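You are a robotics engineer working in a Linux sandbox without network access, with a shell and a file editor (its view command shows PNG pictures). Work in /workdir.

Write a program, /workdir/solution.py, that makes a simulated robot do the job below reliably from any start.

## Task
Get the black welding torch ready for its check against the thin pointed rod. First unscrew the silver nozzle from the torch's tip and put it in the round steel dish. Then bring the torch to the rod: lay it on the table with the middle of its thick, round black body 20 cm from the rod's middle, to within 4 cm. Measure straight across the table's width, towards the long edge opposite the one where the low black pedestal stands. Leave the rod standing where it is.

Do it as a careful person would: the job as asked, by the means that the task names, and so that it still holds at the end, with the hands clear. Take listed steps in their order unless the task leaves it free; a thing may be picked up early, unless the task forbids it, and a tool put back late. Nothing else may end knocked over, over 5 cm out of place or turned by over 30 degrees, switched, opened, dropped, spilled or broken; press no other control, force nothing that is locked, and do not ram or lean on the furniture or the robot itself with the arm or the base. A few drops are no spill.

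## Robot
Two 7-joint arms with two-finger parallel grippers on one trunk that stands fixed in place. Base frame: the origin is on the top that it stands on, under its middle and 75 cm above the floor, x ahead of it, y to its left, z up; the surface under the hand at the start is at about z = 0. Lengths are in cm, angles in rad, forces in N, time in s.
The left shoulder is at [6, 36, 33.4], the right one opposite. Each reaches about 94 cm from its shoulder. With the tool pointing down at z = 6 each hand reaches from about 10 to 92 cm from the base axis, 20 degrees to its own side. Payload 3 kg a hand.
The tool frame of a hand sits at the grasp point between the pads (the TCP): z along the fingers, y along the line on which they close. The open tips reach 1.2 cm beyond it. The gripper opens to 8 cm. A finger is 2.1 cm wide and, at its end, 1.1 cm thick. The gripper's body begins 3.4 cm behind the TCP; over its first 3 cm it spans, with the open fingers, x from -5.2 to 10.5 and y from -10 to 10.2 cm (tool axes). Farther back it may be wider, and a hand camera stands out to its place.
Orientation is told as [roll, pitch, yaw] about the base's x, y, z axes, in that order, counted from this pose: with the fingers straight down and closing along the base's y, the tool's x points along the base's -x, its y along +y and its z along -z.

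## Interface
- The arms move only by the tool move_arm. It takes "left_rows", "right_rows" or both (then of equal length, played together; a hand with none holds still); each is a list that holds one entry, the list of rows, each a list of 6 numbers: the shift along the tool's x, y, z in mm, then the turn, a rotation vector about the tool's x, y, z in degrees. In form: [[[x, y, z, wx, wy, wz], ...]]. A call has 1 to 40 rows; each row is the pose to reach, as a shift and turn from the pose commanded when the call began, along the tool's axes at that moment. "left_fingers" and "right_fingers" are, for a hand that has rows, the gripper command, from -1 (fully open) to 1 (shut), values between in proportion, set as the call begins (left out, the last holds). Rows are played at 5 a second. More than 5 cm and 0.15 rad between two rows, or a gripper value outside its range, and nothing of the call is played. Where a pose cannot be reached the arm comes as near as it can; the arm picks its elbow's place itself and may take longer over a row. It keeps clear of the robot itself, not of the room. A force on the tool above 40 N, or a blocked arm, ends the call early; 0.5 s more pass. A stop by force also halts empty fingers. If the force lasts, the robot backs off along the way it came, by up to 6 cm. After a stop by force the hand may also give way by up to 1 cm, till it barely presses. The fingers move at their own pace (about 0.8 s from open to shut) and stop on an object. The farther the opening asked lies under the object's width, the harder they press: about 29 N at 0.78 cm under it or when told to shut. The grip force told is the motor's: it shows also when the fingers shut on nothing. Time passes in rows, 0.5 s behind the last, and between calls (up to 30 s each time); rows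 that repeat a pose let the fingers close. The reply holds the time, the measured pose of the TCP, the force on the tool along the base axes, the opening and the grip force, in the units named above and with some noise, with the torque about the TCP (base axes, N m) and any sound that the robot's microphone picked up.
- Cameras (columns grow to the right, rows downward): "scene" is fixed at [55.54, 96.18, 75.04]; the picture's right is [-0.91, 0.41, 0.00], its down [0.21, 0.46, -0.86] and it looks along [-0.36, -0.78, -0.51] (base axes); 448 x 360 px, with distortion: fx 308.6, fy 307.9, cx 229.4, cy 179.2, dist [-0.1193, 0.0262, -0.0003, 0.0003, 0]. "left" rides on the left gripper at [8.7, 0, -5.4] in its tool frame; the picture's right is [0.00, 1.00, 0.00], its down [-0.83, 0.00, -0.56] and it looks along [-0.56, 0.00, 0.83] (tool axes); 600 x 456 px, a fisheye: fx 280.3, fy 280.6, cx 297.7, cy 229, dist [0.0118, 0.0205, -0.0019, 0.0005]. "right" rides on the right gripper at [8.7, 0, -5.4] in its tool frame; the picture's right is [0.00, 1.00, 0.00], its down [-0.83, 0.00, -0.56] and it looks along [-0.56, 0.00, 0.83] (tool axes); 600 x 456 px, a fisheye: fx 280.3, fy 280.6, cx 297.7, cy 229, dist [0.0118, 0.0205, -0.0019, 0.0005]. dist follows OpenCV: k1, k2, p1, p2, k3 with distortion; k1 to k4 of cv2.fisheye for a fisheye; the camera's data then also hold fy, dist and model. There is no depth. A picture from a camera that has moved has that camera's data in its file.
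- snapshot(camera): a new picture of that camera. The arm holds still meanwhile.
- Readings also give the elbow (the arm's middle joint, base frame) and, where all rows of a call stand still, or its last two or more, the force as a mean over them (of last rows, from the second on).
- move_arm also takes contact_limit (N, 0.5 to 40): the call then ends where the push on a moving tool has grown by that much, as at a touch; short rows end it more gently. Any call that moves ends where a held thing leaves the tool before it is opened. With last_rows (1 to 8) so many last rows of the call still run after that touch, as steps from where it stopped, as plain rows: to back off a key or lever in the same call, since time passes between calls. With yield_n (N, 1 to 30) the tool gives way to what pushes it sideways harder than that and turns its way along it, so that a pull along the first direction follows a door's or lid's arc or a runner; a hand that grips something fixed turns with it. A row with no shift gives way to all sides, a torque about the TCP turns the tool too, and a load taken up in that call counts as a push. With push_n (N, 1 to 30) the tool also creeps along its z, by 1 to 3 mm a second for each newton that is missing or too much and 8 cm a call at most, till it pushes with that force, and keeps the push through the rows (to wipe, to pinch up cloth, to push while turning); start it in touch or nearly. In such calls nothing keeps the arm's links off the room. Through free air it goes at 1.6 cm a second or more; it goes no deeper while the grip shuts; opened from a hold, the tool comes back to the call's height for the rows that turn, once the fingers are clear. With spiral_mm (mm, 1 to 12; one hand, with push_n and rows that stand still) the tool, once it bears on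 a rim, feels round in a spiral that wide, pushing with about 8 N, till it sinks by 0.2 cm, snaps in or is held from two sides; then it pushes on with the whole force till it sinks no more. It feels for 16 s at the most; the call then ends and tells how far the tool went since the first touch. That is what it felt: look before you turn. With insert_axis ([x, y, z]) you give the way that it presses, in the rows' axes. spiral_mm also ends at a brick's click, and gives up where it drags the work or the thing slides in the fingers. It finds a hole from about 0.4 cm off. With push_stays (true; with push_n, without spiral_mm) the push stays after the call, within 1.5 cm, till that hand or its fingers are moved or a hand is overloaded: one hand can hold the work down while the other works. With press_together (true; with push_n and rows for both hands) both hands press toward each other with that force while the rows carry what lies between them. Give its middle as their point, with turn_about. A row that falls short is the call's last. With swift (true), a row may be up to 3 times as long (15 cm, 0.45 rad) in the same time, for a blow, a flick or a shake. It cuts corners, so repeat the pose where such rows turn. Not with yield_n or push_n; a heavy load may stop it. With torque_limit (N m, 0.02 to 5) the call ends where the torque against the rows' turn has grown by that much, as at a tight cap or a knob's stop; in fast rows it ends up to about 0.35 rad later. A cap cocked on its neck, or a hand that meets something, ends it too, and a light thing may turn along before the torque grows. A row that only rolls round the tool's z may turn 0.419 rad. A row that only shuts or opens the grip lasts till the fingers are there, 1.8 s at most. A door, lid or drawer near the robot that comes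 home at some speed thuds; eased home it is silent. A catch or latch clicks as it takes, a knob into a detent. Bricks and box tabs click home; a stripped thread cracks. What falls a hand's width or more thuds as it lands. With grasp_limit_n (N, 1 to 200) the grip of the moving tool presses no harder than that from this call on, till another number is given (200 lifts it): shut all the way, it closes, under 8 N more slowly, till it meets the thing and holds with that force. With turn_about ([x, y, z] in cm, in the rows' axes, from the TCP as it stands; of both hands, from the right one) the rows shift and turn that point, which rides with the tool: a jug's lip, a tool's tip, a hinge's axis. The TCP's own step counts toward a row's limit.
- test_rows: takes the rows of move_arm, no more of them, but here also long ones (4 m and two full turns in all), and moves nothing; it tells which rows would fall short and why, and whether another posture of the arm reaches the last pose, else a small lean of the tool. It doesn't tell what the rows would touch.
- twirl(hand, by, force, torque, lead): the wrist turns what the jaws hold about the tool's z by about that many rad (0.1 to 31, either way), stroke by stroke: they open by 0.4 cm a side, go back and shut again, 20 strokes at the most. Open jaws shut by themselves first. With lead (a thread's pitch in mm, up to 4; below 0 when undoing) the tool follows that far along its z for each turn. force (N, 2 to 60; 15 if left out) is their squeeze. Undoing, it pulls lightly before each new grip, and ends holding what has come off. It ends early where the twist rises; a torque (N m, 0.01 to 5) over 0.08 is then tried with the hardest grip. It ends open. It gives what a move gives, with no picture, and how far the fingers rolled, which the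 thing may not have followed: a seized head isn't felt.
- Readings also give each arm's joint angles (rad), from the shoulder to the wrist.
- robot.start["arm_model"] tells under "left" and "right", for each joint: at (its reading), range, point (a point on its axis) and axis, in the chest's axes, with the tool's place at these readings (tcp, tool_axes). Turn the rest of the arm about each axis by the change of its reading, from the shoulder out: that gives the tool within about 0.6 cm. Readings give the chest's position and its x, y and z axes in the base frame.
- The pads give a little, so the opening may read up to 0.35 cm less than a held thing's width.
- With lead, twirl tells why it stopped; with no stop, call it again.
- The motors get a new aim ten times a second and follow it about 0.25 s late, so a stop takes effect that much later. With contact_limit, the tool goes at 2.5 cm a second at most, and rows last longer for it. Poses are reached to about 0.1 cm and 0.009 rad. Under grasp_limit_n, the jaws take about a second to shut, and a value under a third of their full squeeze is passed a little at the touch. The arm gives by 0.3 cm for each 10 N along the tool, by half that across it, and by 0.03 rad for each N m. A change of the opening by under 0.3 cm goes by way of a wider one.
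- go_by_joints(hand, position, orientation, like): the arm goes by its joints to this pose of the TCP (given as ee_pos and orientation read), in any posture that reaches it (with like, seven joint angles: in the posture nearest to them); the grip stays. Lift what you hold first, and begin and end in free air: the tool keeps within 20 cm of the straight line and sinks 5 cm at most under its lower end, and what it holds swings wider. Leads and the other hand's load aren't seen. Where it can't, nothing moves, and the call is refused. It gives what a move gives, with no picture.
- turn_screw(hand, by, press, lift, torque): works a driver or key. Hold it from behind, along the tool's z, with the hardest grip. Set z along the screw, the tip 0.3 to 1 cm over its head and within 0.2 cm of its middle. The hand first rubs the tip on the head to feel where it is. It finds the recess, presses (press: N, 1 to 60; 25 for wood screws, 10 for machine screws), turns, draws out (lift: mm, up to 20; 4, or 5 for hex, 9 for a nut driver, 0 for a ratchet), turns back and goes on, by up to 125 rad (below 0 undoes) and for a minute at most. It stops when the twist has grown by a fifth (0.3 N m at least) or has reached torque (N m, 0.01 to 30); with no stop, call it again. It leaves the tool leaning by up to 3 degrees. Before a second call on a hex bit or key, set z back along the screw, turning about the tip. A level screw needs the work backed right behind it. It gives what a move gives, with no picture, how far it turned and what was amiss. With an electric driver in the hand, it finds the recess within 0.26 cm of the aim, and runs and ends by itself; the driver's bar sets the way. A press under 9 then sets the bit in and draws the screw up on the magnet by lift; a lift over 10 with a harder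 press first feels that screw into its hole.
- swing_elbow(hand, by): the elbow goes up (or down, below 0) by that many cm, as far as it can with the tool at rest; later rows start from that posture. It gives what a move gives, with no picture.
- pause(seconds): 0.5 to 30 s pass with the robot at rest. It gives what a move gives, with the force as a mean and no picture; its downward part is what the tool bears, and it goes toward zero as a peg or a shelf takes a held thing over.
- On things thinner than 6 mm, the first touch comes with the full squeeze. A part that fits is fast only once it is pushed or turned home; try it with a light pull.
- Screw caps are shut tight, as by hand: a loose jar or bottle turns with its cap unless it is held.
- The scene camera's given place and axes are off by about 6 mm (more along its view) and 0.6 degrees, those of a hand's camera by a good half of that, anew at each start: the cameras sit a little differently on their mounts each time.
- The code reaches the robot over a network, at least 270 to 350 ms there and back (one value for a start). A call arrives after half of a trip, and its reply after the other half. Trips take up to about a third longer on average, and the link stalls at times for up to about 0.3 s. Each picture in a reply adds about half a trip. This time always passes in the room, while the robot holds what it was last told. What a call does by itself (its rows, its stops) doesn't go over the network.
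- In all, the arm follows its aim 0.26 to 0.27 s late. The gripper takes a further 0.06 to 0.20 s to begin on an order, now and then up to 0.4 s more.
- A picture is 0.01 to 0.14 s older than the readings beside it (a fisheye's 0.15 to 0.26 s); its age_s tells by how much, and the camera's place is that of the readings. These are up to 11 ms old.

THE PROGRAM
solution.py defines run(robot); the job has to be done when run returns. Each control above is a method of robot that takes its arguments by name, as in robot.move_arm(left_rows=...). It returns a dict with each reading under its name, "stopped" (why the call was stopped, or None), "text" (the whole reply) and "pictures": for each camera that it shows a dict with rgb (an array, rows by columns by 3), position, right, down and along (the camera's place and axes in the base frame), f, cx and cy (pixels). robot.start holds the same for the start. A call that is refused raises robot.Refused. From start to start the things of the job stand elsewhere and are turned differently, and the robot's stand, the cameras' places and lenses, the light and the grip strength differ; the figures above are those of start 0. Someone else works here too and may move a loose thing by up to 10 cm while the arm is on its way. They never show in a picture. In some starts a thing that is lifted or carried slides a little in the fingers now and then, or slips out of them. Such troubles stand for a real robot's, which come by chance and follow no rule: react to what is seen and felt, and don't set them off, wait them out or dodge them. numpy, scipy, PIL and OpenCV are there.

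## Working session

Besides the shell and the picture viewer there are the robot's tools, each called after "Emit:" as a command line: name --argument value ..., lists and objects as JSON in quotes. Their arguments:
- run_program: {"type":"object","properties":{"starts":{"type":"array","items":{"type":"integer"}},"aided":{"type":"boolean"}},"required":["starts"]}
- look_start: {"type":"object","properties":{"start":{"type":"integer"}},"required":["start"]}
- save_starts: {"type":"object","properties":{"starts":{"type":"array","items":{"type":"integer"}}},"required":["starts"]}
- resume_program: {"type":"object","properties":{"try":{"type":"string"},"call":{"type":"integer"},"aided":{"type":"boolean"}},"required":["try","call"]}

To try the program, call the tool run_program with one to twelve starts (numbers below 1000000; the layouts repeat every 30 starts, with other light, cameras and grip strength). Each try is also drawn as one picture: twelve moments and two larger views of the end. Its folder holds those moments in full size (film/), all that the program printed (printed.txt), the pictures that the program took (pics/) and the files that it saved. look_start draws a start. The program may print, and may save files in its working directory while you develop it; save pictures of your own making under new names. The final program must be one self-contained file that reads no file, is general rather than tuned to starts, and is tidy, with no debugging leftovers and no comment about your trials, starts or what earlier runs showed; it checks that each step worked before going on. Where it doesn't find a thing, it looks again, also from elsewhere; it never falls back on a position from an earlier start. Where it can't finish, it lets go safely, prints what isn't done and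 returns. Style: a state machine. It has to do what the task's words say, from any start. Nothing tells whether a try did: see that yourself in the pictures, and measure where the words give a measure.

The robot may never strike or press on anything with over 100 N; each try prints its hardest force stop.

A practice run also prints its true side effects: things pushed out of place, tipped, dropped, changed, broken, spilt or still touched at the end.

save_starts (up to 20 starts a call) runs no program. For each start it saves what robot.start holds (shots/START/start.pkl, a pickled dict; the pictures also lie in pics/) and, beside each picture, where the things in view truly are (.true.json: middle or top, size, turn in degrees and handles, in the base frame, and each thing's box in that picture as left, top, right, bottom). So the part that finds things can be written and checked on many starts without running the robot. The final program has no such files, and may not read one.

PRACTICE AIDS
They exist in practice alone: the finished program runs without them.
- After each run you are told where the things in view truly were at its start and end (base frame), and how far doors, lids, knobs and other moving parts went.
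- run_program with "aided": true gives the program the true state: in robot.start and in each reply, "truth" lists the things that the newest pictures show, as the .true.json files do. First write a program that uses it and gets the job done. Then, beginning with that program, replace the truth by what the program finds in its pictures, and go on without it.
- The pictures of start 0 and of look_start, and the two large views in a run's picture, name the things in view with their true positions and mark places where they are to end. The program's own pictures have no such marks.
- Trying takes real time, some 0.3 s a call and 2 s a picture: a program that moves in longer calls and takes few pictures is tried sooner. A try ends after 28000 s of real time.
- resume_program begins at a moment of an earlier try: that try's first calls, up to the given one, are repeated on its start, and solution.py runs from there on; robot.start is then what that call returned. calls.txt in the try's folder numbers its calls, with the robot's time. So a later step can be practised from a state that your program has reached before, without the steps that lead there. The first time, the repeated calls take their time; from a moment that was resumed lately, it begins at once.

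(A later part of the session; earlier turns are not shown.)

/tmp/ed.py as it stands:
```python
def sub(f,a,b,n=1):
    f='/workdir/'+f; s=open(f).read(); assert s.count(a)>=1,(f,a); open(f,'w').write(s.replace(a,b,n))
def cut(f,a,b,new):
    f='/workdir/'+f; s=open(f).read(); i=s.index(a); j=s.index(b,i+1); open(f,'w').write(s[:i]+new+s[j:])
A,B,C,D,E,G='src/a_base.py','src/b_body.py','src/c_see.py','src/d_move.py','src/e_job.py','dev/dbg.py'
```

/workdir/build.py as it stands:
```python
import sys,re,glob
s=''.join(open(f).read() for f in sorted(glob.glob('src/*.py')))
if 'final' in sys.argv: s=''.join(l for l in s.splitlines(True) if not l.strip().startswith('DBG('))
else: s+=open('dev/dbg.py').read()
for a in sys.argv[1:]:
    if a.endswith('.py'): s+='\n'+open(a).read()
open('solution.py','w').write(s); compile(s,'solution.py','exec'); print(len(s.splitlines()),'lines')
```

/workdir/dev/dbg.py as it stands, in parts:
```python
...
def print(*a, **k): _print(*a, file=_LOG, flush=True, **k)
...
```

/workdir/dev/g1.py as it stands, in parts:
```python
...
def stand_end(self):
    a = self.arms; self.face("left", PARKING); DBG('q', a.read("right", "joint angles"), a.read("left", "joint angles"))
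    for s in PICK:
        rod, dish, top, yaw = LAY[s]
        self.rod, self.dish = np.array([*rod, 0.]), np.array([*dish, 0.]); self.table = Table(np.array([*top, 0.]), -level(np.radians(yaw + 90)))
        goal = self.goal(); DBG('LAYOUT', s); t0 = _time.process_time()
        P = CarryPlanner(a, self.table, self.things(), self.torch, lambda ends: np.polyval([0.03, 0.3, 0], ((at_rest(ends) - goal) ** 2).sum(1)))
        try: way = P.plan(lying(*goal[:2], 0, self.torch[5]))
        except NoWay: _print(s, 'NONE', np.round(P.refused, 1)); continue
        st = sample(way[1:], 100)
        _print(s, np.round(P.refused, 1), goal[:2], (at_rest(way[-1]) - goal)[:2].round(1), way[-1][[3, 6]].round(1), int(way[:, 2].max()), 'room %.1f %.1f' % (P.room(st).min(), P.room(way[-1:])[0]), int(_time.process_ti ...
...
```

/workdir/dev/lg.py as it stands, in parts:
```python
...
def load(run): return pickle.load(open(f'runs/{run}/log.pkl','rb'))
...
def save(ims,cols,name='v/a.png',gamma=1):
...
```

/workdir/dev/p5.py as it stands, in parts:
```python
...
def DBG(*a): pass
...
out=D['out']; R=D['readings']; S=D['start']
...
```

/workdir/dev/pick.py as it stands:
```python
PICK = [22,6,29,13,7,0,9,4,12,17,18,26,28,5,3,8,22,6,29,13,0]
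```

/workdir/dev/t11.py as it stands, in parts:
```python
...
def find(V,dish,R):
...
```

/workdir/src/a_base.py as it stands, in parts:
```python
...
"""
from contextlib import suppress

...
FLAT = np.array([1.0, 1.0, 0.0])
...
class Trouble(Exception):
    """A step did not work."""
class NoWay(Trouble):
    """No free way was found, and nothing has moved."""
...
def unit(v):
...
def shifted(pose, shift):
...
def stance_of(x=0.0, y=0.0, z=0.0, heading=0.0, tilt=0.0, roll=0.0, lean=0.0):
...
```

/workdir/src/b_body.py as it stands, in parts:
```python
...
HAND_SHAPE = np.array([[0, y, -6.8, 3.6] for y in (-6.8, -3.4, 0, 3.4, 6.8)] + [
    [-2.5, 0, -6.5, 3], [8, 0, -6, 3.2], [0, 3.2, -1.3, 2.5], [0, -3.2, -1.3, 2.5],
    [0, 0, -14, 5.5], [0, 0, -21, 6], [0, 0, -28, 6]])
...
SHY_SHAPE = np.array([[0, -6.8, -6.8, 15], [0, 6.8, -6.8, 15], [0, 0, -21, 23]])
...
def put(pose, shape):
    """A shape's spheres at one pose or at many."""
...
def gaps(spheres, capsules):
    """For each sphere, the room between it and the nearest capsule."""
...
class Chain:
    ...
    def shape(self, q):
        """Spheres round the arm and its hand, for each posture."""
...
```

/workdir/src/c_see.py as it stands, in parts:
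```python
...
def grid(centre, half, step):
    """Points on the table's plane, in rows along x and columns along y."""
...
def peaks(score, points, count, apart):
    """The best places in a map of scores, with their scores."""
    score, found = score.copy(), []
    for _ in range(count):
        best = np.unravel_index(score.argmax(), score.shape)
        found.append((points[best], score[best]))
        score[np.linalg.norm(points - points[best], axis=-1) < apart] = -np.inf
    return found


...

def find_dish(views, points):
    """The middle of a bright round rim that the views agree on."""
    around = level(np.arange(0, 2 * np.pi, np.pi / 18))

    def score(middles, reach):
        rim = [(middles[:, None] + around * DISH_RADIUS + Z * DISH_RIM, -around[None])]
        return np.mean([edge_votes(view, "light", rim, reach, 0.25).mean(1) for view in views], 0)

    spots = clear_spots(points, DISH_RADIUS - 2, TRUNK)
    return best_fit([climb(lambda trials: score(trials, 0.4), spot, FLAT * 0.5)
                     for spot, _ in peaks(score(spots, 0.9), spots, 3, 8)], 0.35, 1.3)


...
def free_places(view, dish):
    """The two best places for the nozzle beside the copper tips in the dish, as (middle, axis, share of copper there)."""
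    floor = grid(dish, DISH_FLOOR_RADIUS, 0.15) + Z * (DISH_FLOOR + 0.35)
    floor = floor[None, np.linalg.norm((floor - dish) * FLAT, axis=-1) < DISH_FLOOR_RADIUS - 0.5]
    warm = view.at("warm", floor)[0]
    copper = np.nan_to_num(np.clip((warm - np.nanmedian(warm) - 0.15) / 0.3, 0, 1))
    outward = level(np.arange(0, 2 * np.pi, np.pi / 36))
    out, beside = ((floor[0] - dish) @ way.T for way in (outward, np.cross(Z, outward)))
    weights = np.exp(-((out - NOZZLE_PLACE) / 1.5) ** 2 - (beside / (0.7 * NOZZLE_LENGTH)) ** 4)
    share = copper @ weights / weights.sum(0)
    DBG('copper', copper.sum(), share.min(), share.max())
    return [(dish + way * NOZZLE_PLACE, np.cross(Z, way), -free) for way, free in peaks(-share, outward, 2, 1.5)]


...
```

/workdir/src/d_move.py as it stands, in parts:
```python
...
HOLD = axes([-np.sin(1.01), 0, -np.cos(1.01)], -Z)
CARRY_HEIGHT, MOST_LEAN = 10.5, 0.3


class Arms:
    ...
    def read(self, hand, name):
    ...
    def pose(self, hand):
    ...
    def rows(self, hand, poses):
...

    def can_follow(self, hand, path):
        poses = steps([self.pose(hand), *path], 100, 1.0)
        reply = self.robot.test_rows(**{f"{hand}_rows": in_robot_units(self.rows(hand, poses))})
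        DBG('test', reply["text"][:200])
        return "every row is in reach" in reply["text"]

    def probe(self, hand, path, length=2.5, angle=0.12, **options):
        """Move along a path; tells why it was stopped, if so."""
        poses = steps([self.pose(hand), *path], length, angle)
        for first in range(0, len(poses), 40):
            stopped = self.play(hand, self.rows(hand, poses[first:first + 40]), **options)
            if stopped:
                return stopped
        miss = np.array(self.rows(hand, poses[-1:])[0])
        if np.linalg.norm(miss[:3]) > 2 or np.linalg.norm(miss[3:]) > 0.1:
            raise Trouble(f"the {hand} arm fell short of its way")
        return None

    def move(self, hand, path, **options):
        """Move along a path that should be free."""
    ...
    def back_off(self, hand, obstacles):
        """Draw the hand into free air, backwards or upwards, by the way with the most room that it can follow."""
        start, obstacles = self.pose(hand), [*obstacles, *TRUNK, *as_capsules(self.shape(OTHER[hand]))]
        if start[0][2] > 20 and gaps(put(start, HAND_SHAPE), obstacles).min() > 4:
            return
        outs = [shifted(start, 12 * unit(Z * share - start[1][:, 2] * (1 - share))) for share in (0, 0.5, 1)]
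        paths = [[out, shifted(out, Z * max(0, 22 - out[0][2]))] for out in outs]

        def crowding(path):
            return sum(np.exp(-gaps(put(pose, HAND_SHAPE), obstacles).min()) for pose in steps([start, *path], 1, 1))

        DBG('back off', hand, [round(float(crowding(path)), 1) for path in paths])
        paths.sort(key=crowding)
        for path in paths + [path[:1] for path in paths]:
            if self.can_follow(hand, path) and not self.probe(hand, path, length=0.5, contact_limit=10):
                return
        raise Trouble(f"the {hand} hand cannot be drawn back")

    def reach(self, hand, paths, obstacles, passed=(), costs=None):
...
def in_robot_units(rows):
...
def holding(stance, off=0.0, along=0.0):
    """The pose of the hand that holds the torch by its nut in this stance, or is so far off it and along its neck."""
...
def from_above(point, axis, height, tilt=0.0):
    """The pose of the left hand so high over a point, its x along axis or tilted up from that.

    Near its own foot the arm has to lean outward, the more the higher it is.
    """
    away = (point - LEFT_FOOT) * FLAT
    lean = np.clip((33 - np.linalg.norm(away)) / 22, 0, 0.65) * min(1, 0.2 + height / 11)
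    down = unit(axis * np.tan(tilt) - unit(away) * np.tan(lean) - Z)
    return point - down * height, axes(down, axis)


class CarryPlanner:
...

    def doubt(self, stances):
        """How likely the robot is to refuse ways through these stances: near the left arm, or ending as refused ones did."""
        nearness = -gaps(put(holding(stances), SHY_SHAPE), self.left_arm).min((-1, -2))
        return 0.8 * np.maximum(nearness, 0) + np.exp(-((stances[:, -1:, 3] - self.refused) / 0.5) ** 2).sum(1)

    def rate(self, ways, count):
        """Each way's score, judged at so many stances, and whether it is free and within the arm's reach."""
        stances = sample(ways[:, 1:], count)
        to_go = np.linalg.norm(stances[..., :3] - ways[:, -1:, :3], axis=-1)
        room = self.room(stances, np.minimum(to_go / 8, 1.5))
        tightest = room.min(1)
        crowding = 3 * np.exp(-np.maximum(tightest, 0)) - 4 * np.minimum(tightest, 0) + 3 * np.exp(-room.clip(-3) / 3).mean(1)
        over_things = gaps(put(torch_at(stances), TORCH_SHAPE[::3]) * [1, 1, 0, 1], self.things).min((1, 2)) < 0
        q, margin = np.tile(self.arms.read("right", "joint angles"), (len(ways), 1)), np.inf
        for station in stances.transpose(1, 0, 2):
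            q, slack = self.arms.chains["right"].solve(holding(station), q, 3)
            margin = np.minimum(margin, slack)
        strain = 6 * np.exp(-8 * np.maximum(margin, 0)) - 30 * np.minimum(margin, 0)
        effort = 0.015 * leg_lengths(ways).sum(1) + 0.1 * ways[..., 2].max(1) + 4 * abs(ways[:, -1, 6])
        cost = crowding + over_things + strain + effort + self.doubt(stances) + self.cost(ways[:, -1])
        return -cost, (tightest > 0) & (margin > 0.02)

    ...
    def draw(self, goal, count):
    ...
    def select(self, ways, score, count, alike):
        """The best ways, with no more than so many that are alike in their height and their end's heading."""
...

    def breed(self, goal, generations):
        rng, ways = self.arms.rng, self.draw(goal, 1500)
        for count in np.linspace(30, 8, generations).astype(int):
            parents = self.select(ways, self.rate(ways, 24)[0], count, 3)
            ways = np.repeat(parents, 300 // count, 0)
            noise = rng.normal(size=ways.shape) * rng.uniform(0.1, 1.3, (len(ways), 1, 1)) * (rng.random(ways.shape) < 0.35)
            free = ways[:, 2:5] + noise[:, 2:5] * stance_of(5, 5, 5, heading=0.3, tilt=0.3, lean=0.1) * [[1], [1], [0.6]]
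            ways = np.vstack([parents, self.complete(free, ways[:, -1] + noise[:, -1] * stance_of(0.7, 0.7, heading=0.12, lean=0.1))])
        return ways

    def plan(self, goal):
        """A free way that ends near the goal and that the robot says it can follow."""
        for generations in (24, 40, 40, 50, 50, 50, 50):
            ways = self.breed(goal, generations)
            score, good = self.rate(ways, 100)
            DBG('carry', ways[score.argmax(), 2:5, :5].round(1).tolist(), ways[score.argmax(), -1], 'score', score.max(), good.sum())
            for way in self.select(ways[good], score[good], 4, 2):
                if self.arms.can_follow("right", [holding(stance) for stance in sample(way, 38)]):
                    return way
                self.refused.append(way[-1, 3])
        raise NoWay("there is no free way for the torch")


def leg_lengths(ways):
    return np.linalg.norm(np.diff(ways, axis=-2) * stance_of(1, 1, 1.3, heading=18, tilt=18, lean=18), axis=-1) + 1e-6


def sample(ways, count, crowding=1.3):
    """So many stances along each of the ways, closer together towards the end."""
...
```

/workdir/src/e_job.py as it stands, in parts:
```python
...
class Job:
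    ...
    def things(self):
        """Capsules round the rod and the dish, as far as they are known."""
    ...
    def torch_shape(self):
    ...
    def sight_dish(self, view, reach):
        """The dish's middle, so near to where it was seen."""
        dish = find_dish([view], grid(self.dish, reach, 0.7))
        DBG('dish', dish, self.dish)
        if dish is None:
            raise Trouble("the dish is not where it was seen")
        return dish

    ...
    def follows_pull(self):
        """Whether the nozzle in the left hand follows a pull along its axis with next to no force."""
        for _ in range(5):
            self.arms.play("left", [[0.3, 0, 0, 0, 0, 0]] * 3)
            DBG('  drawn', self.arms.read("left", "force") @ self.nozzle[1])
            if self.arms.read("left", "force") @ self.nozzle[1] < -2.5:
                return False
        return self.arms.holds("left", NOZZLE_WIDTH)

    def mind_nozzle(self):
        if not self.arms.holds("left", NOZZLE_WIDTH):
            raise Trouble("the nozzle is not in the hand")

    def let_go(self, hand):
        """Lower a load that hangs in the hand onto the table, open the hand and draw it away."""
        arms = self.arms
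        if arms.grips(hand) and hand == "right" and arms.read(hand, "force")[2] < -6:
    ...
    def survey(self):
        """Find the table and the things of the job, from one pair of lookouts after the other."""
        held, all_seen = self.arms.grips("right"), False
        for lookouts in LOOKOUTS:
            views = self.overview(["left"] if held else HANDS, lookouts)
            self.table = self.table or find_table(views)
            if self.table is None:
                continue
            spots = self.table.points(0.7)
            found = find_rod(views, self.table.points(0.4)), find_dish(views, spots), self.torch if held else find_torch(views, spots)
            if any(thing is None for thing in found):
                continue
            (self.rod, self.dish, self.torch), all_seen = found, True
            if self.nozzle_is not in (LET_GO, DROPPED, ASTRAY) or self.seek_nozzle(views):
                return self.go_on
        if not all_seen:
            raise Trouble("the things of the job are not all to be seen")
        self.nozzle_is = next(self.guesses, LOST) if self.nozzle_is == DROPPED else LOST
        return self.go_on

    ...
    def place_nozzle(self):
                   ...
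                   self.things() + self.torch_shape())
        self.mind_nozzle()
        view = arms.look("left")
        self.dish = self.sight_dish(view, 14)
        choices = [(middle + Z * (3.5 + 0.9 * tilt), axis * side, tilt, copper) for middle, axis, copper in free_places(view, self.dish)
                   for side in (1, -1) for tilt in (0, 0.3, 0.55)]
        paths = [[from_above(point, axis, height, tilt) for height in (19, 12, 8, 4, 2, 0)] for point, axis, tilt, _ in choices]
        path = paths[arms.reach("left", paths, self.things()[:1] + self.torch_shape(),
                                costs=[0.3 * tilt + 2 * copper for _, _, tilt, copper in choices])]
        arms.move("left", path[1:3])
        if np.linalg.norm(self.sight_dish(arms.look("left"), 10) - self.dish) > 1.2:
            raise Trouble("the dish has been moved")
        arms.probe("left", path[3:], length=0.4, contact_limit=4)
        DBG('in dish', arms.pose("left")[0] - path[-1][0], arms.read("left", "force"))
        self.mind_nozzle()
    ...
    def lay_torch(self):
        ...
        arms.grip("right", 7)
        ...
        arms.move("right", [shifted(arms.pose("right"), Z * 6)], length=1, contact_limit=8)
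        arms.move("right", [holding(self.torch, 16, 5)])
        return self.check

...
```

```bash
cd /workdir && cat > /tmp/e3.py <<'EOF'
exec(open('/tmp/ed.py').read())
sub(D,'min(1, 0.2 + height / 11)','min(1, 0.4 + height / 14)')
sub(C,'def find_dish(views, points):\n    """The middle of a bright round rim that the views agree on."""','def find_dish(views, points, step):\n    """The middle of a bright round rim that the views agree on; points is a grid with this step."""')
sub(C,'peaks(score(spots, 0.9), spots, 3, 8)','peaks(score(spots, 1.3 * step), spots, 3, 8)')
sub(E,'find_dish([view], grid(self.dish, reach, 0.7))','find_dish([view], grid(self.dish, reach, 0.3), 0.3)')
sub(E,'find_dish(views, spots)','find_dish(views, spots, 0.7)')
sub(C,'The two best places','The best places')
sub(C,'peaks(-share, outward, 2, 1.5)','peaks(-share, outward, 6, 0.4)')
sub(E,'0.3 * tilt + 2 * copper','0.3 * tilt + 5 * copper')
# checker in the loop
cut(D,'    def can_follow(','    def probe(','''    def refusal(self, hand, path):
        """The index of the first pose of the path that the robot says it would not reach, if there is one."""
        reply = self.robot.test_rows(**{f"{hand}_rows": in_robot_units(self.rows(hand, path))})["text"]
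        DBG('test', reply[:20], reply[reply.find('('):][:70])
        short = re.search(r"row (\\d+)", reply)
        return int(short[1]) - 1 if short else None

''')
sub(A,'from contextlib','import re\nfrom contextlib')
cut(D,'        outs = [shifted(start, 12','        def crowding','''        outward = unit((start[0] - self.shape(hand)[0, :3]) * FLAT)
        outs = [shifted(start, 12 * unit(way)) for way in (-start[1][:, 2], Z - start[1][:, 2], Z, Z + 0.7 * outward)]
        paths = [[out, shifted(out, Z * max(0, 22 - out[0][2]))] for out in outs]

''')
sub(D,'''            if self.can_follow(hand, path) and not self.probe(hand, path, length=0.5, contact_limit=10):
                return
        raise Trouble(f"the {hand} hand cannot be drawn back")
''','''            if self.refusal(hand, path) is None and not self.probe(hand, path, length=0.5, contact_limit=10):
                return
        if gaps(put(self.pose(hand), HAND_SHAPE), obstacles).min() < 0:
            raise Trouble(f"the {hand} hand cannot be drawn back")
''')
sub(E,'''        arms.move("right", [holding(self.torch, 16, 5)])
''','''        arms.back_off("right", self.things() + self.torch_shape())
''')
cut(D,'    def doubt(','    def rate(','''    def doubt(self, stances):
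        """How likely the robot is to refuse ways through these stances: near the left arm, or near refused stances."""
        nearness = -gaps(put(holding(stances), SHY_SHAPE), self.left_arm).min((-1, -2))
        apart = [np.linalg.norm((stances - refused) * STANCE_SCALE, axis=-1).min(-1) for refused in self.refused]
        return 0.8 * np.maximum(nearness, 0) + sum(2 * np.exp(-(distance / 5) ** 2) + np.exp(-(distance / 15) ** 2) for distance in apart)

''')
sub(D,'CARRY_HEIGHT, MOST_LEAN = 10.5, 0.3\n','CARRY_HEIGHT, MOST_LEAN = 10.5, 0.3\nSTANCE_SCALE = stance_of(1, 1, 1.3, heading=18, tilt=18, lean=18)\n')
sub(D,'* stance_of(1, 1, 1.3, heading=18, tilt=18, lean=18), axis=-1) + 1e-6','* STANCE_SCALE, axis=-1) + 1e-6')
sub(D,'- 4 * np.minimum(tightest, 0) +','+ 6 * np.maximum(0.2 - tightest, 0) +')
cut(D,'    def breed(','            ways = np.repeat(parents','''    def breed(self, ways, generations):
        rng = self.arms.rng
        for count in np.linspace(30, 12, generations).astype(int):
            parents = self.select(ways, self.rate(ways, rng.integers(22, 30))[0], count, 3)
''')
cut(D,'        for generations in (24, 40','        raise NoWay("there is no free way for the torch")','''        for _ in range(5):
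            ways = self.breed(self.draw(goal, 1500), 16)
            for _ in range(7):
                ways = self.breed(ways, 7)
                score, good = self.rate(ways, 100)
                DBG('carry', ways[score.argmax(), 2:5, :5].round(1).tolist(), ways[score.argmax(), -1], 'score', score.max(), good.sum())
                if good.any():
                    way = ways[good][score[good].argmax()]
                    stances = sample(way, 38)
                    refused = self.arms.refusal("right", [holding(stance) for stance in stances])
                    if refused is None:
                        return way
                    self.refused.append(stances[refused:refused + 3].mean(0))
''')
EOF
python3 /tmp/e3.py; sed -i 's/np.round(P.refused, 1)/len(P.refused)/g' dev/g1.py; echo "PICK = [22,6,29,13,7,5,22,6,22,6,22,5,26,28,9,0]" > dev/pick.py; python3 build.py dev/lay.py dev/pick.py dev/g1.py; python3 /tmp/o.py | head -9; grep -n "every row" -r src
```

```text
1390 lines
[20.9 23.2  0. ]
  0 -0.20@5( 0)  0.02@5( 0)  0.11@5(19) -0.19@5( 0) -0.36@5( 0) -0.47@4( 0)
 45 -0.28@5( 0)  0.03@5( 0)  0.16@5(62) -0.28@5( 0) -1.45@5( 0) -0.48@0( 0)
 90 -0.43@5( 0) -0.38@5( 0)  0.05@5( 1) -0.42@5( 0) -1.28@4( 0) -0.57@0( 0)
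135 -0.54@5( 0) -0.41@5( 0) -0.25@5( 0) -0.54@5( 0) -0.50@5( 0) -0.34@5( 0)
180 -0.45@5( 0) -0.69@5( 0) -0.66@0( 0) -0.50@5( 0) -0.16@5( 0)  0.02@5( 0)
225 -0.31@5( 0) -1.77@5( 0) -1.55@3( 0) -0.31@5( 0)  0.01@5( 0)  0.10@5(62)
270 -0.20@5( 0) -0.43@5( 0) -0.53@0( 0) -0.21@5( 0)  0.02@5( 0)  0.13@5(37)
315 -0.17@5( 0) -0.15@5( 0) -0.06@5( 0) -0.17@5( 0) -0.11@5( 0)  0.00@5( 0)
```

Emit:
run_program --starts '[322]' --aided true

```text
start 322: the program ran to its end; ended at 375 s after 44 calls; force stops 0; side effects: torch is still touched; picture: runs/067_start322/film.png
truly, at the start (base frame, cm): welding torch middle [46.9, -21.4, 3.9], turned -19.0 degrees; gas nozzle middle [42.4, -5.9, 1.1], turned -19.0 degrees; steel parts dish middle [43.8, 23.9, 2.1], turned 155.0 degrees; welding table top top [25.0, 15.0, 0.0], turned -90.0 degrees; contact tip middle [42.7, 21.5, 1.7], turned -100.0 degrees; contact tip middle [43.4, 23.1, 1.7], turned -105.0 degrees; contact tip middle [44.1, 24.6, 1.7], turned -110.0 degrees; contact tip middle [44.9, 26.2, 1.7], turned -115.0 degrees
truly, at the end (base frame, cm): welding torch middle [51.5, -19.4, 14.8], turned -13.0 degrees; gas nozzle middle [53.1, -19.7, 31.1], turned -13.0 degrees; steel parts dish middle [43.8, 23.9, 2.1], turned 155.0 degrees; welding table top top [25.0, 15.0, 0.0], turned -90.0 degrees; contact tip middle [44.9, 26.2, 1.7], turned -115.0 degrees; thin pointed rod middle [22.6, 10.4, 6.9], turned -78.0 degrees; contact tip middle [44.1, 24.6, 1.7], turned -110.0 degrees; contact tip middle [43.4, 23.1, 1.7], turned -105.0 degrees; contact tip middle [42.7, 21.5, 1.7], turned -100.0 degrees
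22 0 [ 2.6 10.4] [-0.6  0.6] [ 0.3 -0.1] 20 room 0.7 0.7 14
6 0 [11.  4.] [0.8 0.4] [-1.3 -0.1] 12 room 0.9 1.4 17
29 0 [ 4.9 12.1] [-0.1 -0.3] [-0.4  0. ] 18 room 0.5 0.5 16
13 3 [12.4 22. ] [ 1.2 -1.2] [-1.3 -0. ] 10 room 0.7 0.7 33
7 0 [18.  3.] [0.1 0.2] [0.9 0. ] 16 room 2.9 2.9 18
5 0 [10.  2.] [1.2 0.7] [-1.2 -0.3] 10 room 0.8 1.3 17
22 0 [ 2.6 10.4] [-0.5  0.9] [ 0.3 -0.1] 22 room 0.6 0.6 14
6 0 [11.  4.] [1.  0.6] [-1.3  0. ] 10 room 0.9 1.3 15
22 0 [ 2.6 10.4] [-0.6  1. ] [ 0.3 -0.1] 23 room 0.6 0.6 13
6 0 [11.  4.] [1.  0.5] [-1.3 -0.1] 11 room 1.3 1.3 18
22 2 [ 2.6 10.4] [-0.6  0.7] [ 0.3 -0.1] 19 room -3.0 0.5 22
5 0 [10.  2.] [0.9 0.7] [-1.1 -0.3] 10 room 0.4 1.0 14
26 0 [9. 6.] [0.9 0. ] [-1.2 -0.3] 10 room 1.1 1.2 14
28 0 [ 9.8 11.4] [ 0.7 -0.4] [-0.8 -0. ] 10 room -6.1 1.3 17
9 0 [ 8.8 14.4] [-1.   0.2] [-0.5  0. ] 17 room 0.4 1.6 19
0 0 [  1.36 -20.04] [-0.   0.8] [2.8 0. ] 41 room -4.7 1.5 58
Not done: the nozzle is not seen in the dish.
Not done: the torch does not lie at its place by the rod.
```

```bash
cd /workdir && python3 build.py && cat > dev/sm.py <<'EOF'
import sys,glob,re,numpy as np
for d in sorted(glob.glob(f'runs/{sys.argv[1]}_*')):
    s=open(d+'/log.txt').read()
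    st=re.findall(r'stroke (\d+) (\S+) (\[.*?\]) (\S+) (\S+)',s)
    loos=[max(map(float,x[2][1:-1].split())) for x in st if len(x[2].split())>2]
    print(d[5:],'grip',st[0][4] if st else None,'strokes',len(st),'loosen',loos,'refused',len(re.findall('test right hand',s)),'surveys',s.count('== survey'),'laid',s.count('== check'),re.findall(r'check \[.*\] (\S+)',s), re.findall('Trouble: (.*)',s))
EOF
```

```text
1372 lines
```

Emit:
run_program --starts '[331,332,333,334,335,336,337,338,339,340,341,342]' --aided true

```text
start 331: the program ran to its end; ended at 359 s after 143 calls; force stops 0; side effects: none; picture: runs/068_start331/film.png
truly, at the start (base frame, cm): welding torch middle [51.9, -21.4, 3.9], turned -19.0 degrees; gas nozzle middle [47.4, -5.9, 1.1], turned -19.0 degrees; steel parts dish middle [48.1, 40.1, 2.1], turned -72.0 degrees; welding table top top [30.0, 15.0, 0.0], turned -90.0 degrees; contact tip middle [50.6, 40.9, 1.7], turned 33.0 degrees; contact tip middle [49.0, 40.4, 1.7], turned 28.0 degrees; contact tip middle [47.3, 39.8, 1.7], turned 23.0 degrees; contact tip middle [45.7, 39.3, 1.7], turned 18.0 degrees; thin pointed rod middle [34.0, 7.8, 6.9], turned -78.0 degrees
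truly, at the end (base frame, cm): welding torch middle [15.7, -2.0, 3.8], turned 172.0 degrees; gas nozzle middle [49.5, 37.2, 2.4], turned -70.0 degrees; steel parts dish middle [48.1, 40.1, 2.1], turned -72.0 degrees; welding table top top [30.0, 15.0, 0.0], turned -90.0 degrees; thin pointed rod middle [34.0, 7.8, 6.9], turned -78.0 degrees; contact tip middle [45.7, 39.3, 1.7], turned 18.0 degrees; contact tip middle [47.4, 39.8, 1.7], turned 23.0 degrees; contact tip middle [49.0, 40.4, 1.7], turned 28.0 degrees; contact tip middle [50.6, 40.9, 1.7], turned 33.0 degrees
== check call 140 t 357.2
    check [14.05  6.94  4.9  -1.    1.76  1.42  0.  ] [33.8  7.   0. ] 0.42

start 332: the program ran to its end; ended at 346 s after 139 calls; force stops 0; side effects: none; picture: runs/068_start332/film.png
truly, at the start (base frame, cm): welding torch middle [51.9, -26.4, 3.9], turned -19.0 degrees; gas nozzle middle [47.4, -10.9, 1.1], turned -19.0 degrees; steel parts dish middle [49.1, 41.7, 2.1], turned 82.0 degrees; welding table top top [30.0, 10.0, 0.0], turned -90.0 degrees; contact tip middle [51.6, 41.4, 1.7], turned 172.0 degrees; thin pointed rod middle [33.1, -3.0, 6.9], turned -78.0 degrees; contact tip middle [49.9, 41.6, 1.7], turned 177.0 degrees; contact tip middle [48.2, 41.8, 1.7], turned -178.0 degrees; contact tip middle [46.5, 42.1, 1.7], turned -173.0 degrees
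truly, at the end (base frame, cm): welding torch middle [19.7, 3.0, 3.8], turned -59.0 degrees; gas nozzle middle [49.7, 38.9, 2.4], turned -101.0 degrees; steel parts dish middle [49.1, 41.7, 2.1], turned 82.0 degrees; welding table top top [30.0, 10.0, 0.0], turned -90.0 degrees; thin pointed rod middle [33.1, -3.0, 6.9], turned -78.0 degrees; contact tip middle [46.5, 42.1, 1.7], turned -173.0 degrees; contact tip middle [48.2, 41.8, 1.7], turned -178.0 degrees; contact tip middle [50.0, 41.8, 1.7], turned 177.0 degrees
== check call 136 t 343.8
    check [13.86 -4.11  4.9   1.25  1.76  1.42  0.  ] [33.  -3.6  0. ] 1.0

start 333: the program ran to its end; ended at 365 s after 150 calls; force stops 0; side effects: none; picture: runs/068_start333/film.png
truly, at the start (base frame, cm): welding torch middle [51.9, -26.4, 3.9], turned -19.0 degrees; gas nozzle middle [47.4, -10.9, 1.1], turned -19.0 degrees; steel parts dish middle [57.5, 9.4, 2.1], turned -112.0 degrees; welding table top top [30.0, 10.0, 0.0], turned -90.0 degrees; contact tip middle [59.9, 8.4, 1.7], turned -7.0 degrees; contact tip middle [58.3, 9.1, 1.7], turned -12.0 degrees; contact tip middle [56.8, 9.7, 1.7], turned -17.0 degrees; contact tip middle [55.2, 10.3, 1.7], turned -22.0 degrees; thin pointed rod middle [30.4, -13.8, 6.9], turned -78.0 degrees
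truly, at the end (base frame, cm): welding torch middle [18.6, -9.5, 3.8], turned -85.0 degrees; gas nozzle middle [58.4, 12.1, 2.4], turned -110.0 degrees; steel parts dish middle [57.5, 9.4, 2.1], turned -112.0 degrees; welding table top top [30.0, 10.0, 0.0], turned -90.0 degrees; thin pointed rod middle [30.4, -13.8, 6.9], turned -78.0 degrees
== check call 147 t 363.4
    check [ 10.36 -13.43   4.9    0.8    1.76   1.42   0.  ] [ 30.2 -13.8   0. ] 0.4

start 334: the program ran to its end; ended at 351 s after 141 calls; force stops 0; side effects: none; picture: runs/068_start334/film.png
truly, at the start (base frame, cm): welding torch middle [51.9, -26.4, 3.9], turned -19.0 degrees; gas nozzle middle [47.4, -10.9, 1.1], turned -19.0 degrees; steel parts dish middle [28.6, 25.9, 2.1], turned -159.0 degrees; welding table top top [30.0, 10.0, 0.0], turned -90.0 degrees; thin pointed rod middle [31.5, -5.4, 6.9], turned -78.0 degrees
truly, at the end (base frame, cm): welding torch middle [19.2, -2.0, 3.8], turned -78.0 degrees; gas nozzle middle [31.0, 26.9, 2.4], turned -159.0 degrees; steel parts dish middle [28.6, 25.9, 2.1], turned -159.0 degrees; welding table top top [30.0, 10.0, 0.0], turned -90.0 degrees; thin pointed rod middle [31.5, -5.4, 6.9], turned -78.0 degrees; contact tip middle [29.5, 23.4, 1.7], turned -54.0 degrees; contact tip middle [28.9, 25.0, 1.7], turned -59.0 degrees; contact tip middle [28.3, 26.6, 1.7], turned -64.0 degrees; contact tip middle [27.5, 28.2, 1.7], turned -68.0 degrees
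== check call 138 t 348.2
    check [11.43 -6.84  4.9   0.93  1.76  1.42  0.  ] [31.4 -5.6  0. ] 1.68

start 335: the program ran to its end; ended at 439 s after 160 calls; force stops 0; side effects: none; picture: runs/068_start335/film.png
truly, at the start (base frame, cm): welding torch middle [51.9, -21.4, 3.9], turned -19.0 degrees; gas nozzle middle [47.4, -5.9, 1.1], turned -19.0 degrees; steel parts dish middle [57.5, 8.6, 2.1], turned -80.0 degrees; welding table top top [30.0, 15.0, 0.0], turned -90.0 degrees; contact tip middle [55.0, 8.2, 1.7], turned 10.0 degrees; contact tip middle [56.7, 8.5, 1.7], turned 15.0 degrees; contact tip middle [58.4, 8.8, 1.7], turned 20.0 degrees; contact tip middle [60.1, 9.1, 1.7], turned 25.0 degrees; thin pointed rod middle [29.7, 2.1, 6.9], turned -78.0 degrees
truly, at the end (base frame, cm): welding torch middle [12.5, -6.3, 4.6], turned 161.0 degrees; gas nozzle middle [58.7, 5.5, 2.4], turned -81.0 degrees; steel parts dish middle [57.5, 8.6, 2.1], turned -80.0 degrees; welding table top top [30.0, 15.0, 0.0], turned -90.0 degrees; contact tip middle [60.1, 9.0, 1.7], turned 25.0 degrees; contact tip middle [58.4, 8.7, 1.7], turned 20.0 degrees; contact tip middle [56.7, 8.4, 1.7], turned 15.0 degrees; contact tip middle [55.1, 8.1, 1.7], turned 10.0 degrees
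== check call 146 t 419.6
    check [12.37  2.86  4.9  -1.19  1.76  1.42  0.  ] [29.   1.2  0. ] 3.76
Trouble: the right arm finds no free way

start 336: the program ran to its end; ended at 366 s after 153 calls; force stops 0; side effects: none; picture: runs/068_start336/film.png
truly, at the start (base frame, cm): welding torch middle [51.9, -26.4, 3.9], turned -19.0 degrees; gas nozzle middle [47.4, -10.9, 1.1], turned -19.0 degrees; steel parts dish middle [43.0, 18.5, 2.1], turned 103.0 degrees; welding table top top [30.0, 10.0, 0.0], turned -90.0 degrees; contact tip middle [45.4, 19.1, 1.7], turned -167.0 degrees; contact tip middle [43.8, 18.7, 1.7], turned -162.0 degrees; contact tip middle [42.1, 18.3, 1.7], turned -157.0 degrees; contact tip middle [40.5, 17.9, 1.7], turned -152.0 degrees; thin pointed rod middle [31.1, 4.1, 6.9], turned -78.0 degrees
truly, at the end (base frame, cm): welding torch middle [13.8, -4.8, 4.6], turned 160.0 degrees; gas nozzle middle [43.9, 15.8, 2.4], turned -80.0 degrees; steel parts dish middle [43.0, 18.5, 2.1], turned 103.0 degrees; welding table top top [30.0, 10.0, 0.0], turned -90.0 degrees; thin pointed rod middle [31.1, 4.1, 6.9], turned -78.0 degrees; contact tip middle [40.5, 17.9, 1.7], turned -152.0 degrees; contact tip middle [42.1, 18.3, 1.7], turned -157.0 degrees; contact tip middle [43.8, 18.7, 1.7], turned -162.0 degrees; contact tip middle [45.4, 19.0, 1.7], turned -167.0 degrees
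== check call 150 t 364.1
    check [13.59  4.49  4.9  -1.2   1.76  1.42  0.  ] [31.   3.6  0. ] 2.36

start 337: the program ran to its end; ended at 335 s after 137 calls; force stops 0; side effects: none; picture: runs/068_start337/film.png
truly, at the start (base frame, cm): welding torch middle [51.9, -26.4, 3.9], turned -19.0 degrees; gas nozzle middle [47.4, -10.9, 1.1], turned -19.0 degrees; steel parts dish middle [55.3, 32.3, 2.1], turned 152.0 degrees; welding table top top [30.0, 10.0, 0.0], turned -90.0 degrees; contact tip middle [54.1, 30.0, 1.7], turned -103.0 degrees; contact tip middle [54.9, 31.5, 1.7], turned -108.0 degrees; contact tip middle [55.7, 33.0, 1.7], turned -113.0 degrees; contact tip middle [56.5, 34.5, 1.7], turned -118.0 degrees; thin pointed rod middle [37.5, 3.0, 6.9], turned -78.0 degrees
truly, at the end (base frame, cm): welding torch middle [25.7, 7.4, 3.8], turned -82.0 degrees; gas nozzle middle [57.8, 30.9, 2.4], turned -30.0 degrees; steel parts dish middle [55.3, 32.3, 2.1], turned 152.0 degrees; welding table top top [30.0, 10.0, 0.0], turned -90.0 degrees; thin pointed rod middle [37.5, 3.0, 6.9], turned -78.0 degrees; contact tip middle [55.7, 33.0, 1.7], turned -113.0 degrees; contact tip middle [54.9, 31.5, 1.7], turned -108.0 degrees; contact tip middle [56.5, 34.5, 1.7], turned -118.0 degrees; contact tip middle [54.1, 30.0, 1.7], turned -103.0 degrees
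== check call 134 t 332.9
    check [17.69  3.21  4.9   0.87  1.76  1.42  0.  ] [37.4  2.6  0. ] 0.67

start 338: the program ran to its end; ended at 339 s after 147 calls; force stops 0; side effects: none; picture: runs/068_start338/film.png
truly, at the start (base frame, cm): welding torch middle [51.9, -21.4, 3.9], turned -19.0 degrees; gas nozzle middle [47.4, -5.9, 1.1], turned -19.0 degrees; steel parts dish middle [42.9, 43.0, 2.1], turned 178.0 degrees; welding table top top [30.0, 15.0, 0.0], turned -90.0 degrees; contact tip middle [42.8, 40.4, 1.7], turned -77.0 degrees; contact tip middle [42.9, 42.1, 1.7], turned -82.0 degrees; thin pointed rod middle [31.0, -11.7, 6.9], turned -78.0 degrees; contact tip middle [42.9, 43.8, 1.7], turned -87.0 degrees; contact tip middle [43.0, 45.5, 1.7], turned -92.0 degrees
truly, at the end (base frame, cm): welding torch middle [19.5, -7.7, 3.8], turned -87.0 degrees; gas nozzle middle [46.0, 43.2, 2.4], turned 0.0 degrees; steel parts dish middle [42.9, 43.0, 2.1], turned 178.0 degrees; welding table top top [30.0, 15.0, 0.0], turned -90.0 degrees; thin pointed rod middle [31.0, -11.7, 6.9], turned -78.0 degrees; contact tip middle [42.8, 40.4, 1.7], turned -77.0 degrees; contact tip middle [42.9, 42.1, 1.7], turned -82.0 degrees; contact tip middle [42.9, 43.8, 1.7], turned -87.0 degrees; contact tip middle [43.0, 45.5, 1.7], turned -92.0 degrees
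== check call 144 t 337.1
    check [ 10.87 -11.23   4.9    0.78   1.76   1.42   0.  ] [ 31. -12.   0.] 0.78

start 339: the program ran to its end; ended at 371 s after 155 calls; force stops 0; side effects: none; picture: runs/068_start339/film.png
truly, at the start (base frame, cm): welding torch middle [51.9, -26.4, 3.9], turned -19.0 degrees; gas nozzle middle [47.4, -10.9, 1.1], turned -19.0 degrees; steel parts dish middle [60.2, 2.4, 2.1], turned -84.0 degrees; welding table top top [30.0, 10.0, 0.0], turned -90.0 degrees; contact tip middle [61.1, 2.5, 1.7], turned 16.0 degrees; contact tip middle [59.4, 2.3, 1.7], turned 11.0 degrees; contact tip middle [62.8, 2.7, 1.7], turned 21.0 degrees; contact tip middle [57.7, 2.1, 1.7], turned 6.0 degrees; thin pointed rod middle [28.8, 14.4, 6.9], turned -78.0 degrees
truly, at the end (base frame, cm): welding torch middle [13.3, 6.6, 3.8], turned -158.0 degrees; gas nozzle middle [60.3, 0.0, 2.4], turned -85.0 degrees; steel parts dish middle [60.2, 2.4, 2.1], turned -84.0 degrees; welding table top top [30.0, 10.0, 0.0], turned -90.0 degrees
== check call 143 t 355.2
    check [ 7.27 13.5   4.9  -0.49  1.76  1.42  0.  ] None 1.17

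start 340: the program ran to its end; ended at 364 s after 148 calls; force stops 0; side effects: none; picture: runs/068_start340/film.png
truly, at the start (base frame, cm): welding torch middle [51.9, -31.4, 3.9], turned -19.0 degrees; gas nozzle middle [47.4, -15.9, 1.1], turned -19.0 degrees; steel parts dish middle [40.3, 37.4, 2.1], turned -74.0 degrees; welding table top top [30.0, 5.0, 0.0], turned -90.0 degrees; thin pointed rod middle [39.9, -1.8, 6.9], turned -78.0 degrees
truly, at the end (base frame, cm): welding torch middle [25.1, 4.8, 3.8], turned -55.0 degrees; gas nozzle middle [41.1, 34.8, 2.4], turned -74.0 degrees; steel parts dish middle [40.3, 37.4, 2.1], turned -74.0 degrees; welding table top top [30.0, 5.0, 0.0], turned -90.0 degrees; thin pointed rod middle [39.9, -1.8, 6.9], turned -78.0 degrees; contact tip middle [37.9, 36.7, 1.7], turned 16.0 degrees; contact tip middle [39.5, 37.2, 1.7], turned 21.0 degrees; contact tip middle [42.8, 38.1, 1.7], turned 31.0 degrees; contact tip middle [41.2, 37.7, 1.7], turned 26.0 degrees
== check call 145 t 362.4
    check [19.76 -2.85  4.9   1.32  1.76  1.42  0.  ] [40.2 -2.4  0. ] 0.45

start 341: the program ran to its end; ended at 342 s after 143 calls; force stops 0; side effects: none; picture: runs/068_start341/film.png
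truly, at the start (base frame, cm): welding torch middle [51.9, -31.4, 3.9], turned -19.0 degrees; gas nozzle middle [47.4, -15.9, 1.1], turned -19.0 degrees; steel parts dish middle [50.8, 13.8, 2.1], turned -68.0 degrees; welding table top top [30.0, 5.0, 0.0], turned -90.0 degrees; contact tip middle [53.2, 14.8, 1.7], turned 37.0 degrees; contact tip middle [51.6, 14.1, 1.7], turned 32.0 degrees; contact tip middle [50.1, 13.5, 1.7], turned 27.0 degrees; contact tip middle [48.5, 12.8, 1.7], turned 22.0 degrees; thin pointed rod middle [37.6, -1.1, 6.9], turned -78.0 degrees
truly, at the end (base frame, cm): welding torch middle [24.0, 5.2, 3.8], turned -63.0 degrees; gas nozzle middle [52.1, 10.8, 2.4], turned -70.0 degrees; steel parts dish middle [50.8, 13.8, 2.1], turned -68.0 degrees; welding table top top [30.0, 5.0, 0.0], turned -90.0 degrees; thin pointed rod middle [37.6, -1.1, 6.9], turned -78.0 degrees; contact tip middle [51.6, 14.1, 1.7], turned 32.0 degrees; contact tip middle [53.2, 14.8, 1.7], turned 37.0 degrees
== check call 140 t 340.5
    check [17.57 -1.64  4.9   1.18  1.76  1.42  0.  ] [37.8 -1.6  0. ] 0.23

start 342: the program ran to its end; ended at 345 s after 137 calls; force stops 0; side effects: none; picture: runs/068_start342/film.png
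truly, at the start (base frame, cm): welding torch middle [46.9, -26.4, 3.9], turned -19.0 degrees; gas nozzle middle [42.4, -10.9, 1.1], turned -19.0 degrees; steel parts dish middle [56.0, 31.8, 2.1], turned -65.0 degrees; welding table top top [25.0, 10.0, 0.0], turned -90.0 degrees; contact tip middle [53.7, 30.8, 1.7], turned 25.0 degrees; contact tip middle [55.3, 31.5, 1.7], turned 30.0 degrees; contact tip middle [56.8, 32.2, 1.7], turned 35.0 degrees; contact tip middle [58.4, 32.9, 1.7], turned 40.0 degrees
truly, at the end (base frame, cm): welding torch middle [14.5, -12.2, 4.6], turned -115.0 degrees; gas nozzle middle [57.5, 29.0, 2.4], turned -65.0 degrees; steel parts dish middle [56.0, 31.8, 2.1], turned -65.0 degrees; welding table top top [25.0, 10.0, 0.0], turned -90.0 degrees; thin pointed rod middle [25.8, -13.5, 6.9], turned -78.0 degrees; contact tip middle [53.7, 30.8, 1.7], turned 25.0 degrees; contact tip middle [55.3, 31.5, 1.7], turned 30.0 degrees; contact tip middle [56.8, 32.2, 1.7], turned 35.0 degrees; contact tip middle [58.4, 32.9, 1.7], turned 40.0 degrees
== check call 134 t 342.3
    check [  5.46 -11.42   4.9    0.34   1.76   1.42   0.  ] [ 25.8 -13.6   0. ] 2.2
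```

```bash
cd /workdir && python3 dev/sm.py 068; grep -A40 "== lay_torch" runs/068_start335/log.txt | cut -c1-180 | grep -v "test right" | tail -32; cat > /tmp/o.py <<'EOF'
exec(open('dev/lg.py').read())
ims=[]
for r in ('068_start335','068_start342','068_start331'):
    L=load(r); v=[v for v in L['views'] if v['state']=='check'][0]; ims.append(v['picture']['rgb'])
    print([ (t['centre'],t['size'],t['yaw'],t['tilt']) for t in v['truth'] if t['name']=='welding torch'])
save(ims,3,gamma=0.7)
EOF
python3 /tmp/o.py
```

```text
068_start331 grip 40.8 strokes 14 loosen [0.38, 0.06] refused 0 surveys 2 laid 1 ['0.42'] []
068_start332 grip 29.9 strokes 13 loosen [0.41, 0.07] refused 0 surveys 2 laid 1 ['1.0'] []
068_start333 grip 35.1 strokes 14 loosen [0.39, 0.02] refused 0 surveys 2 laid 1 ['0.4'] []
068_start334 grip 24.9 strokes 13 loosen [0.39, 0.02] refused 0 surveys 2 laid 1 ['1.68'] []
068_start335 grip 43.4 strokes 13 loosen [0.33, 0.03] refused 12 surveys 3 laid 1 ['3.76'] ['the right arm finds no free way']
068_start336 grip 24.9 strokes 15 loosen [0.36, 0.04] refused 0 surveys 2 laid 1 ['2.36'] []
068_start337 grip 42.6 strokes 13 loosen [0.38, 0.0] refused 0 surveys 2 laid 1 ['0.67'] []
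068_start338 grip 41.8 strokes 14 loosen [0.3, 0.02] refused 0 surveys 2 laid 1 ['0.78'] []
068_start339 grip 27.3 strokes 14 loosen [0.4, 0.02] refused 0 surveys 3 laid 1 ['None'] []
068_start340 grip 43.7 strokes 14 loosen [0.3, 0.03] refused 0 surveys 2 laid 1 ['0.45'] []
068_start341 grip 36.4 strokes 13 loosen [0.33, 0.02] refused 0 surveys 2 laid 1 ['0.23'] []
068_start342 grip 38.1 strokes 13 loosen [0.38, 0.02] refused 0 surveys 2 laid 1 ['2.2'] []
== lay_torch call 122 t 272.7
    reach left 6 margin 0.91 room 19.0 [-0.12  0.25  0.3   1.48  0.1   1.97  0.19] [-0.32 -0.04  0.08  1.97  0.27  2.04 -0.44]
    carry [[25.3, -22.9, 10.5, 0.4, 1.7], [26.7, -21.7, 10.5, 0.3, 1.2], [19.7, 1.3, 8.4, -1.3, 1.8]] [12.05  2.79  4.9  -1.22  1.76  1.42 -0.3 ] score -12.41 80
    carry [[17.8, -14.4, 10.5, 4.2, 0.0], [16.1, 5.1, 10.9, 5.3, 0.5], [10.7, 13.2, 9.8, 5.2, 1.8]] [11.52  2.73  4.9   5.09  1.76  1.42 -0.27] score -13.75 36
    carry [[15.7, -17.7, 10.5, 4.0, 0.0], [19.2, 3.6, 10.5, 5.0, 0.5], [11.0, 14.0, 10.6, 5.1, 1.8]] [11.64  2.81  4.9   5.04  1.76  1.42 -0.29] score -12.89 0
    carry [[16.2, -16.3, 10.5, 4.0, 0.0], [16.6, 5.9, 10.5, 4.9, 0.5], [11.1, 14.4, 10.1, 5.1, 1.8]] [11.72  2.66  4.9   4.99  1.76  1.42 -0.3 ] score -12.57 0
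    carry [[14.1, -10.7, 10.5, 4.6, 0.0], [19.8, 8.4, 17.9, 5.1, 0.6], [12.1, 16.9, 17.1, 4.9, 1.8]] [11.84  3.12  4.9   5.01  1.76  1.42 -0.3 ] score -13.52 0
    carry [[17.2, -12.4, 11.1, 4.4, 0.0], [19.0, 7.2, 15.6, 5.1, 0.6], [11.8, 18.1, 16.9, 4.9, 1.8]] [11.84  3.12  4.9   5.02  1.76  1.42 -0.3 ] score -13.13 1
    carry [[19.6, -13.2, 17.7, 4.7, 0.0], [14.6, 6.8, 23.8, 4.9, 0.8], [11.4, 18.7, 11.8, 5.0, 1.8]] [11.62  2.8   4.9   5.07  1.76  1.42 -0.3 ] score -14.54 0
    carry [[42.9, -14.0, 10.5, 4.9, 0.4], [23.8, -12.0, 10.5, 5.7, 0.0], [20.0, 2.0, 8.4, 5.0, 1.8]] [12.21  2.09  4.9   4.98  1.76  1.42 -0.3 ] score -12.2 98
    carry [[39.4, -18.2, 20.0, 4.5, 0.0], [22.7, -13.2, 19.5, 5.6, 0.0], [19.0, 0.9, 8.4, 5.0, 1.8]] [12.29  2.08  4.9   4.9   1.76  1.42 -0.3 ] score -13.68 115
    carry [[46.8, -24.8, 10.5, 4.3, 0.0], [26.0, -12.3, 10.5, 5.7, 0.0], [18.9, 1.4, 8.4, 5.0, 1.8]] [12.35  2.38  4.9   4.97  1.76  1.42 -0.28] score -13.73 112
    carry [[45.3, -14.2, 21.7, 3.4, 0.0], [19.9, -5.8, 21.8, 5.7, 0.5], [19.3, 0.6, 8.4, 5.0, 1.8]] [12.25  1.9   4.9   4.9   1.76  1.42 -0.3 ] score -14.65 124
    carry [[44.9, -15.3, 27.8, 4.0, 0.0], [19.9, -4.5, 30.4, 5.8, 0.5], [19.8, 1.2, 8.5, 5.0, 1.8]] [12.14  2.09  4.9   4.9   1.76  1.42 -0.3 ] score -15.18 113
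    carry [[47.0, -7.8, 24.6, 5.1, 0.1], [20.1, -8.3, 22.3, 6.0, 0.1], [20.4, 1.1, 8.4, 5.0, 1.8]] [12.1   2.47  4.9   5.02  1.76  1.42 -0.3 ] score -15.52 112
    carry [[48.2, -7.7, 22.5, 4.4, 0.4], [22.4, -11.3, 10.5, 5.7, 0.5], [20.1, 1.9, 8.6, 5.0, 1.8]] [12.    2.73  4.9   4.99  1.76  1.42 -0.3 ] score -16.24 63
    carry [[36.6, -9.6, 10.7, 0.1, 1.0], [28.9, -19.7, 11.7, -0.0, 1.7], [14.5, 2.4, 8.4, -1.2, 1.8]] [12.27  1.72  4.9  -1.46  1.76  1.42 -0.28] score -16.6 59
    carry [[39.6, -15.7, 10.5, 0.5, 0.9], [29.5, -19.1, 10.5, -0.0, 1.7], [14.6, 2.4, 9.3, -1.3, 1.8]] [12.4   1.64  4.9  -1.52  1.76  1.42 -0.3 ] score -19.41 89
    carry [[48.6, -28.5, 14.4, 1.4, 1.4], [23.4, -11.9, 19.6, -0.1, 1.7], [18.7, 4.9, 12.2, -1.7, 1.8]] [12.41  1.5   4.9  -1.72  1.76  1.42 -0.3 ] score -20.23 68
    test every row is in reac h
    lifted [  0.2  -0.2 -13. ] [-0.02 -0.04  0.03] 3.62
    carried [  0.1   0.3 -12.4] [-0.12 -0.65  0.16] 3.62
    stop 140 move_arm stopped in row 35 (right hand): the force on the tool changed by as much as was asked; the
    touched [-0.01  0.04 -0.02] [  0.7  -1.1 -11.1] 3.62
      bear [  0.7  -1.1 -11.1] [14.24 -2.73  3.68]
      bear [ 1.8  1.3 -4.1] [14.24 -2.81  3.56]
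      bear [ 1.6 -0.4 -0.9] [14.26 -2.81  3.54]
    back off right [0.7, 0.8, 0.9, 4.2]
    test every row is in reac h
[([12.5, -6.3, 4.6], [21.4, 9.8, 32.8], 161.0, 82)]
[([14.5, -12.2, 4.6], [21.4, 9.8, 32.8], -115.0, 82)]
[([15.7, -2.0, 3.8], [21.4, 9.8, 32.8], 172.0, 92)]
```

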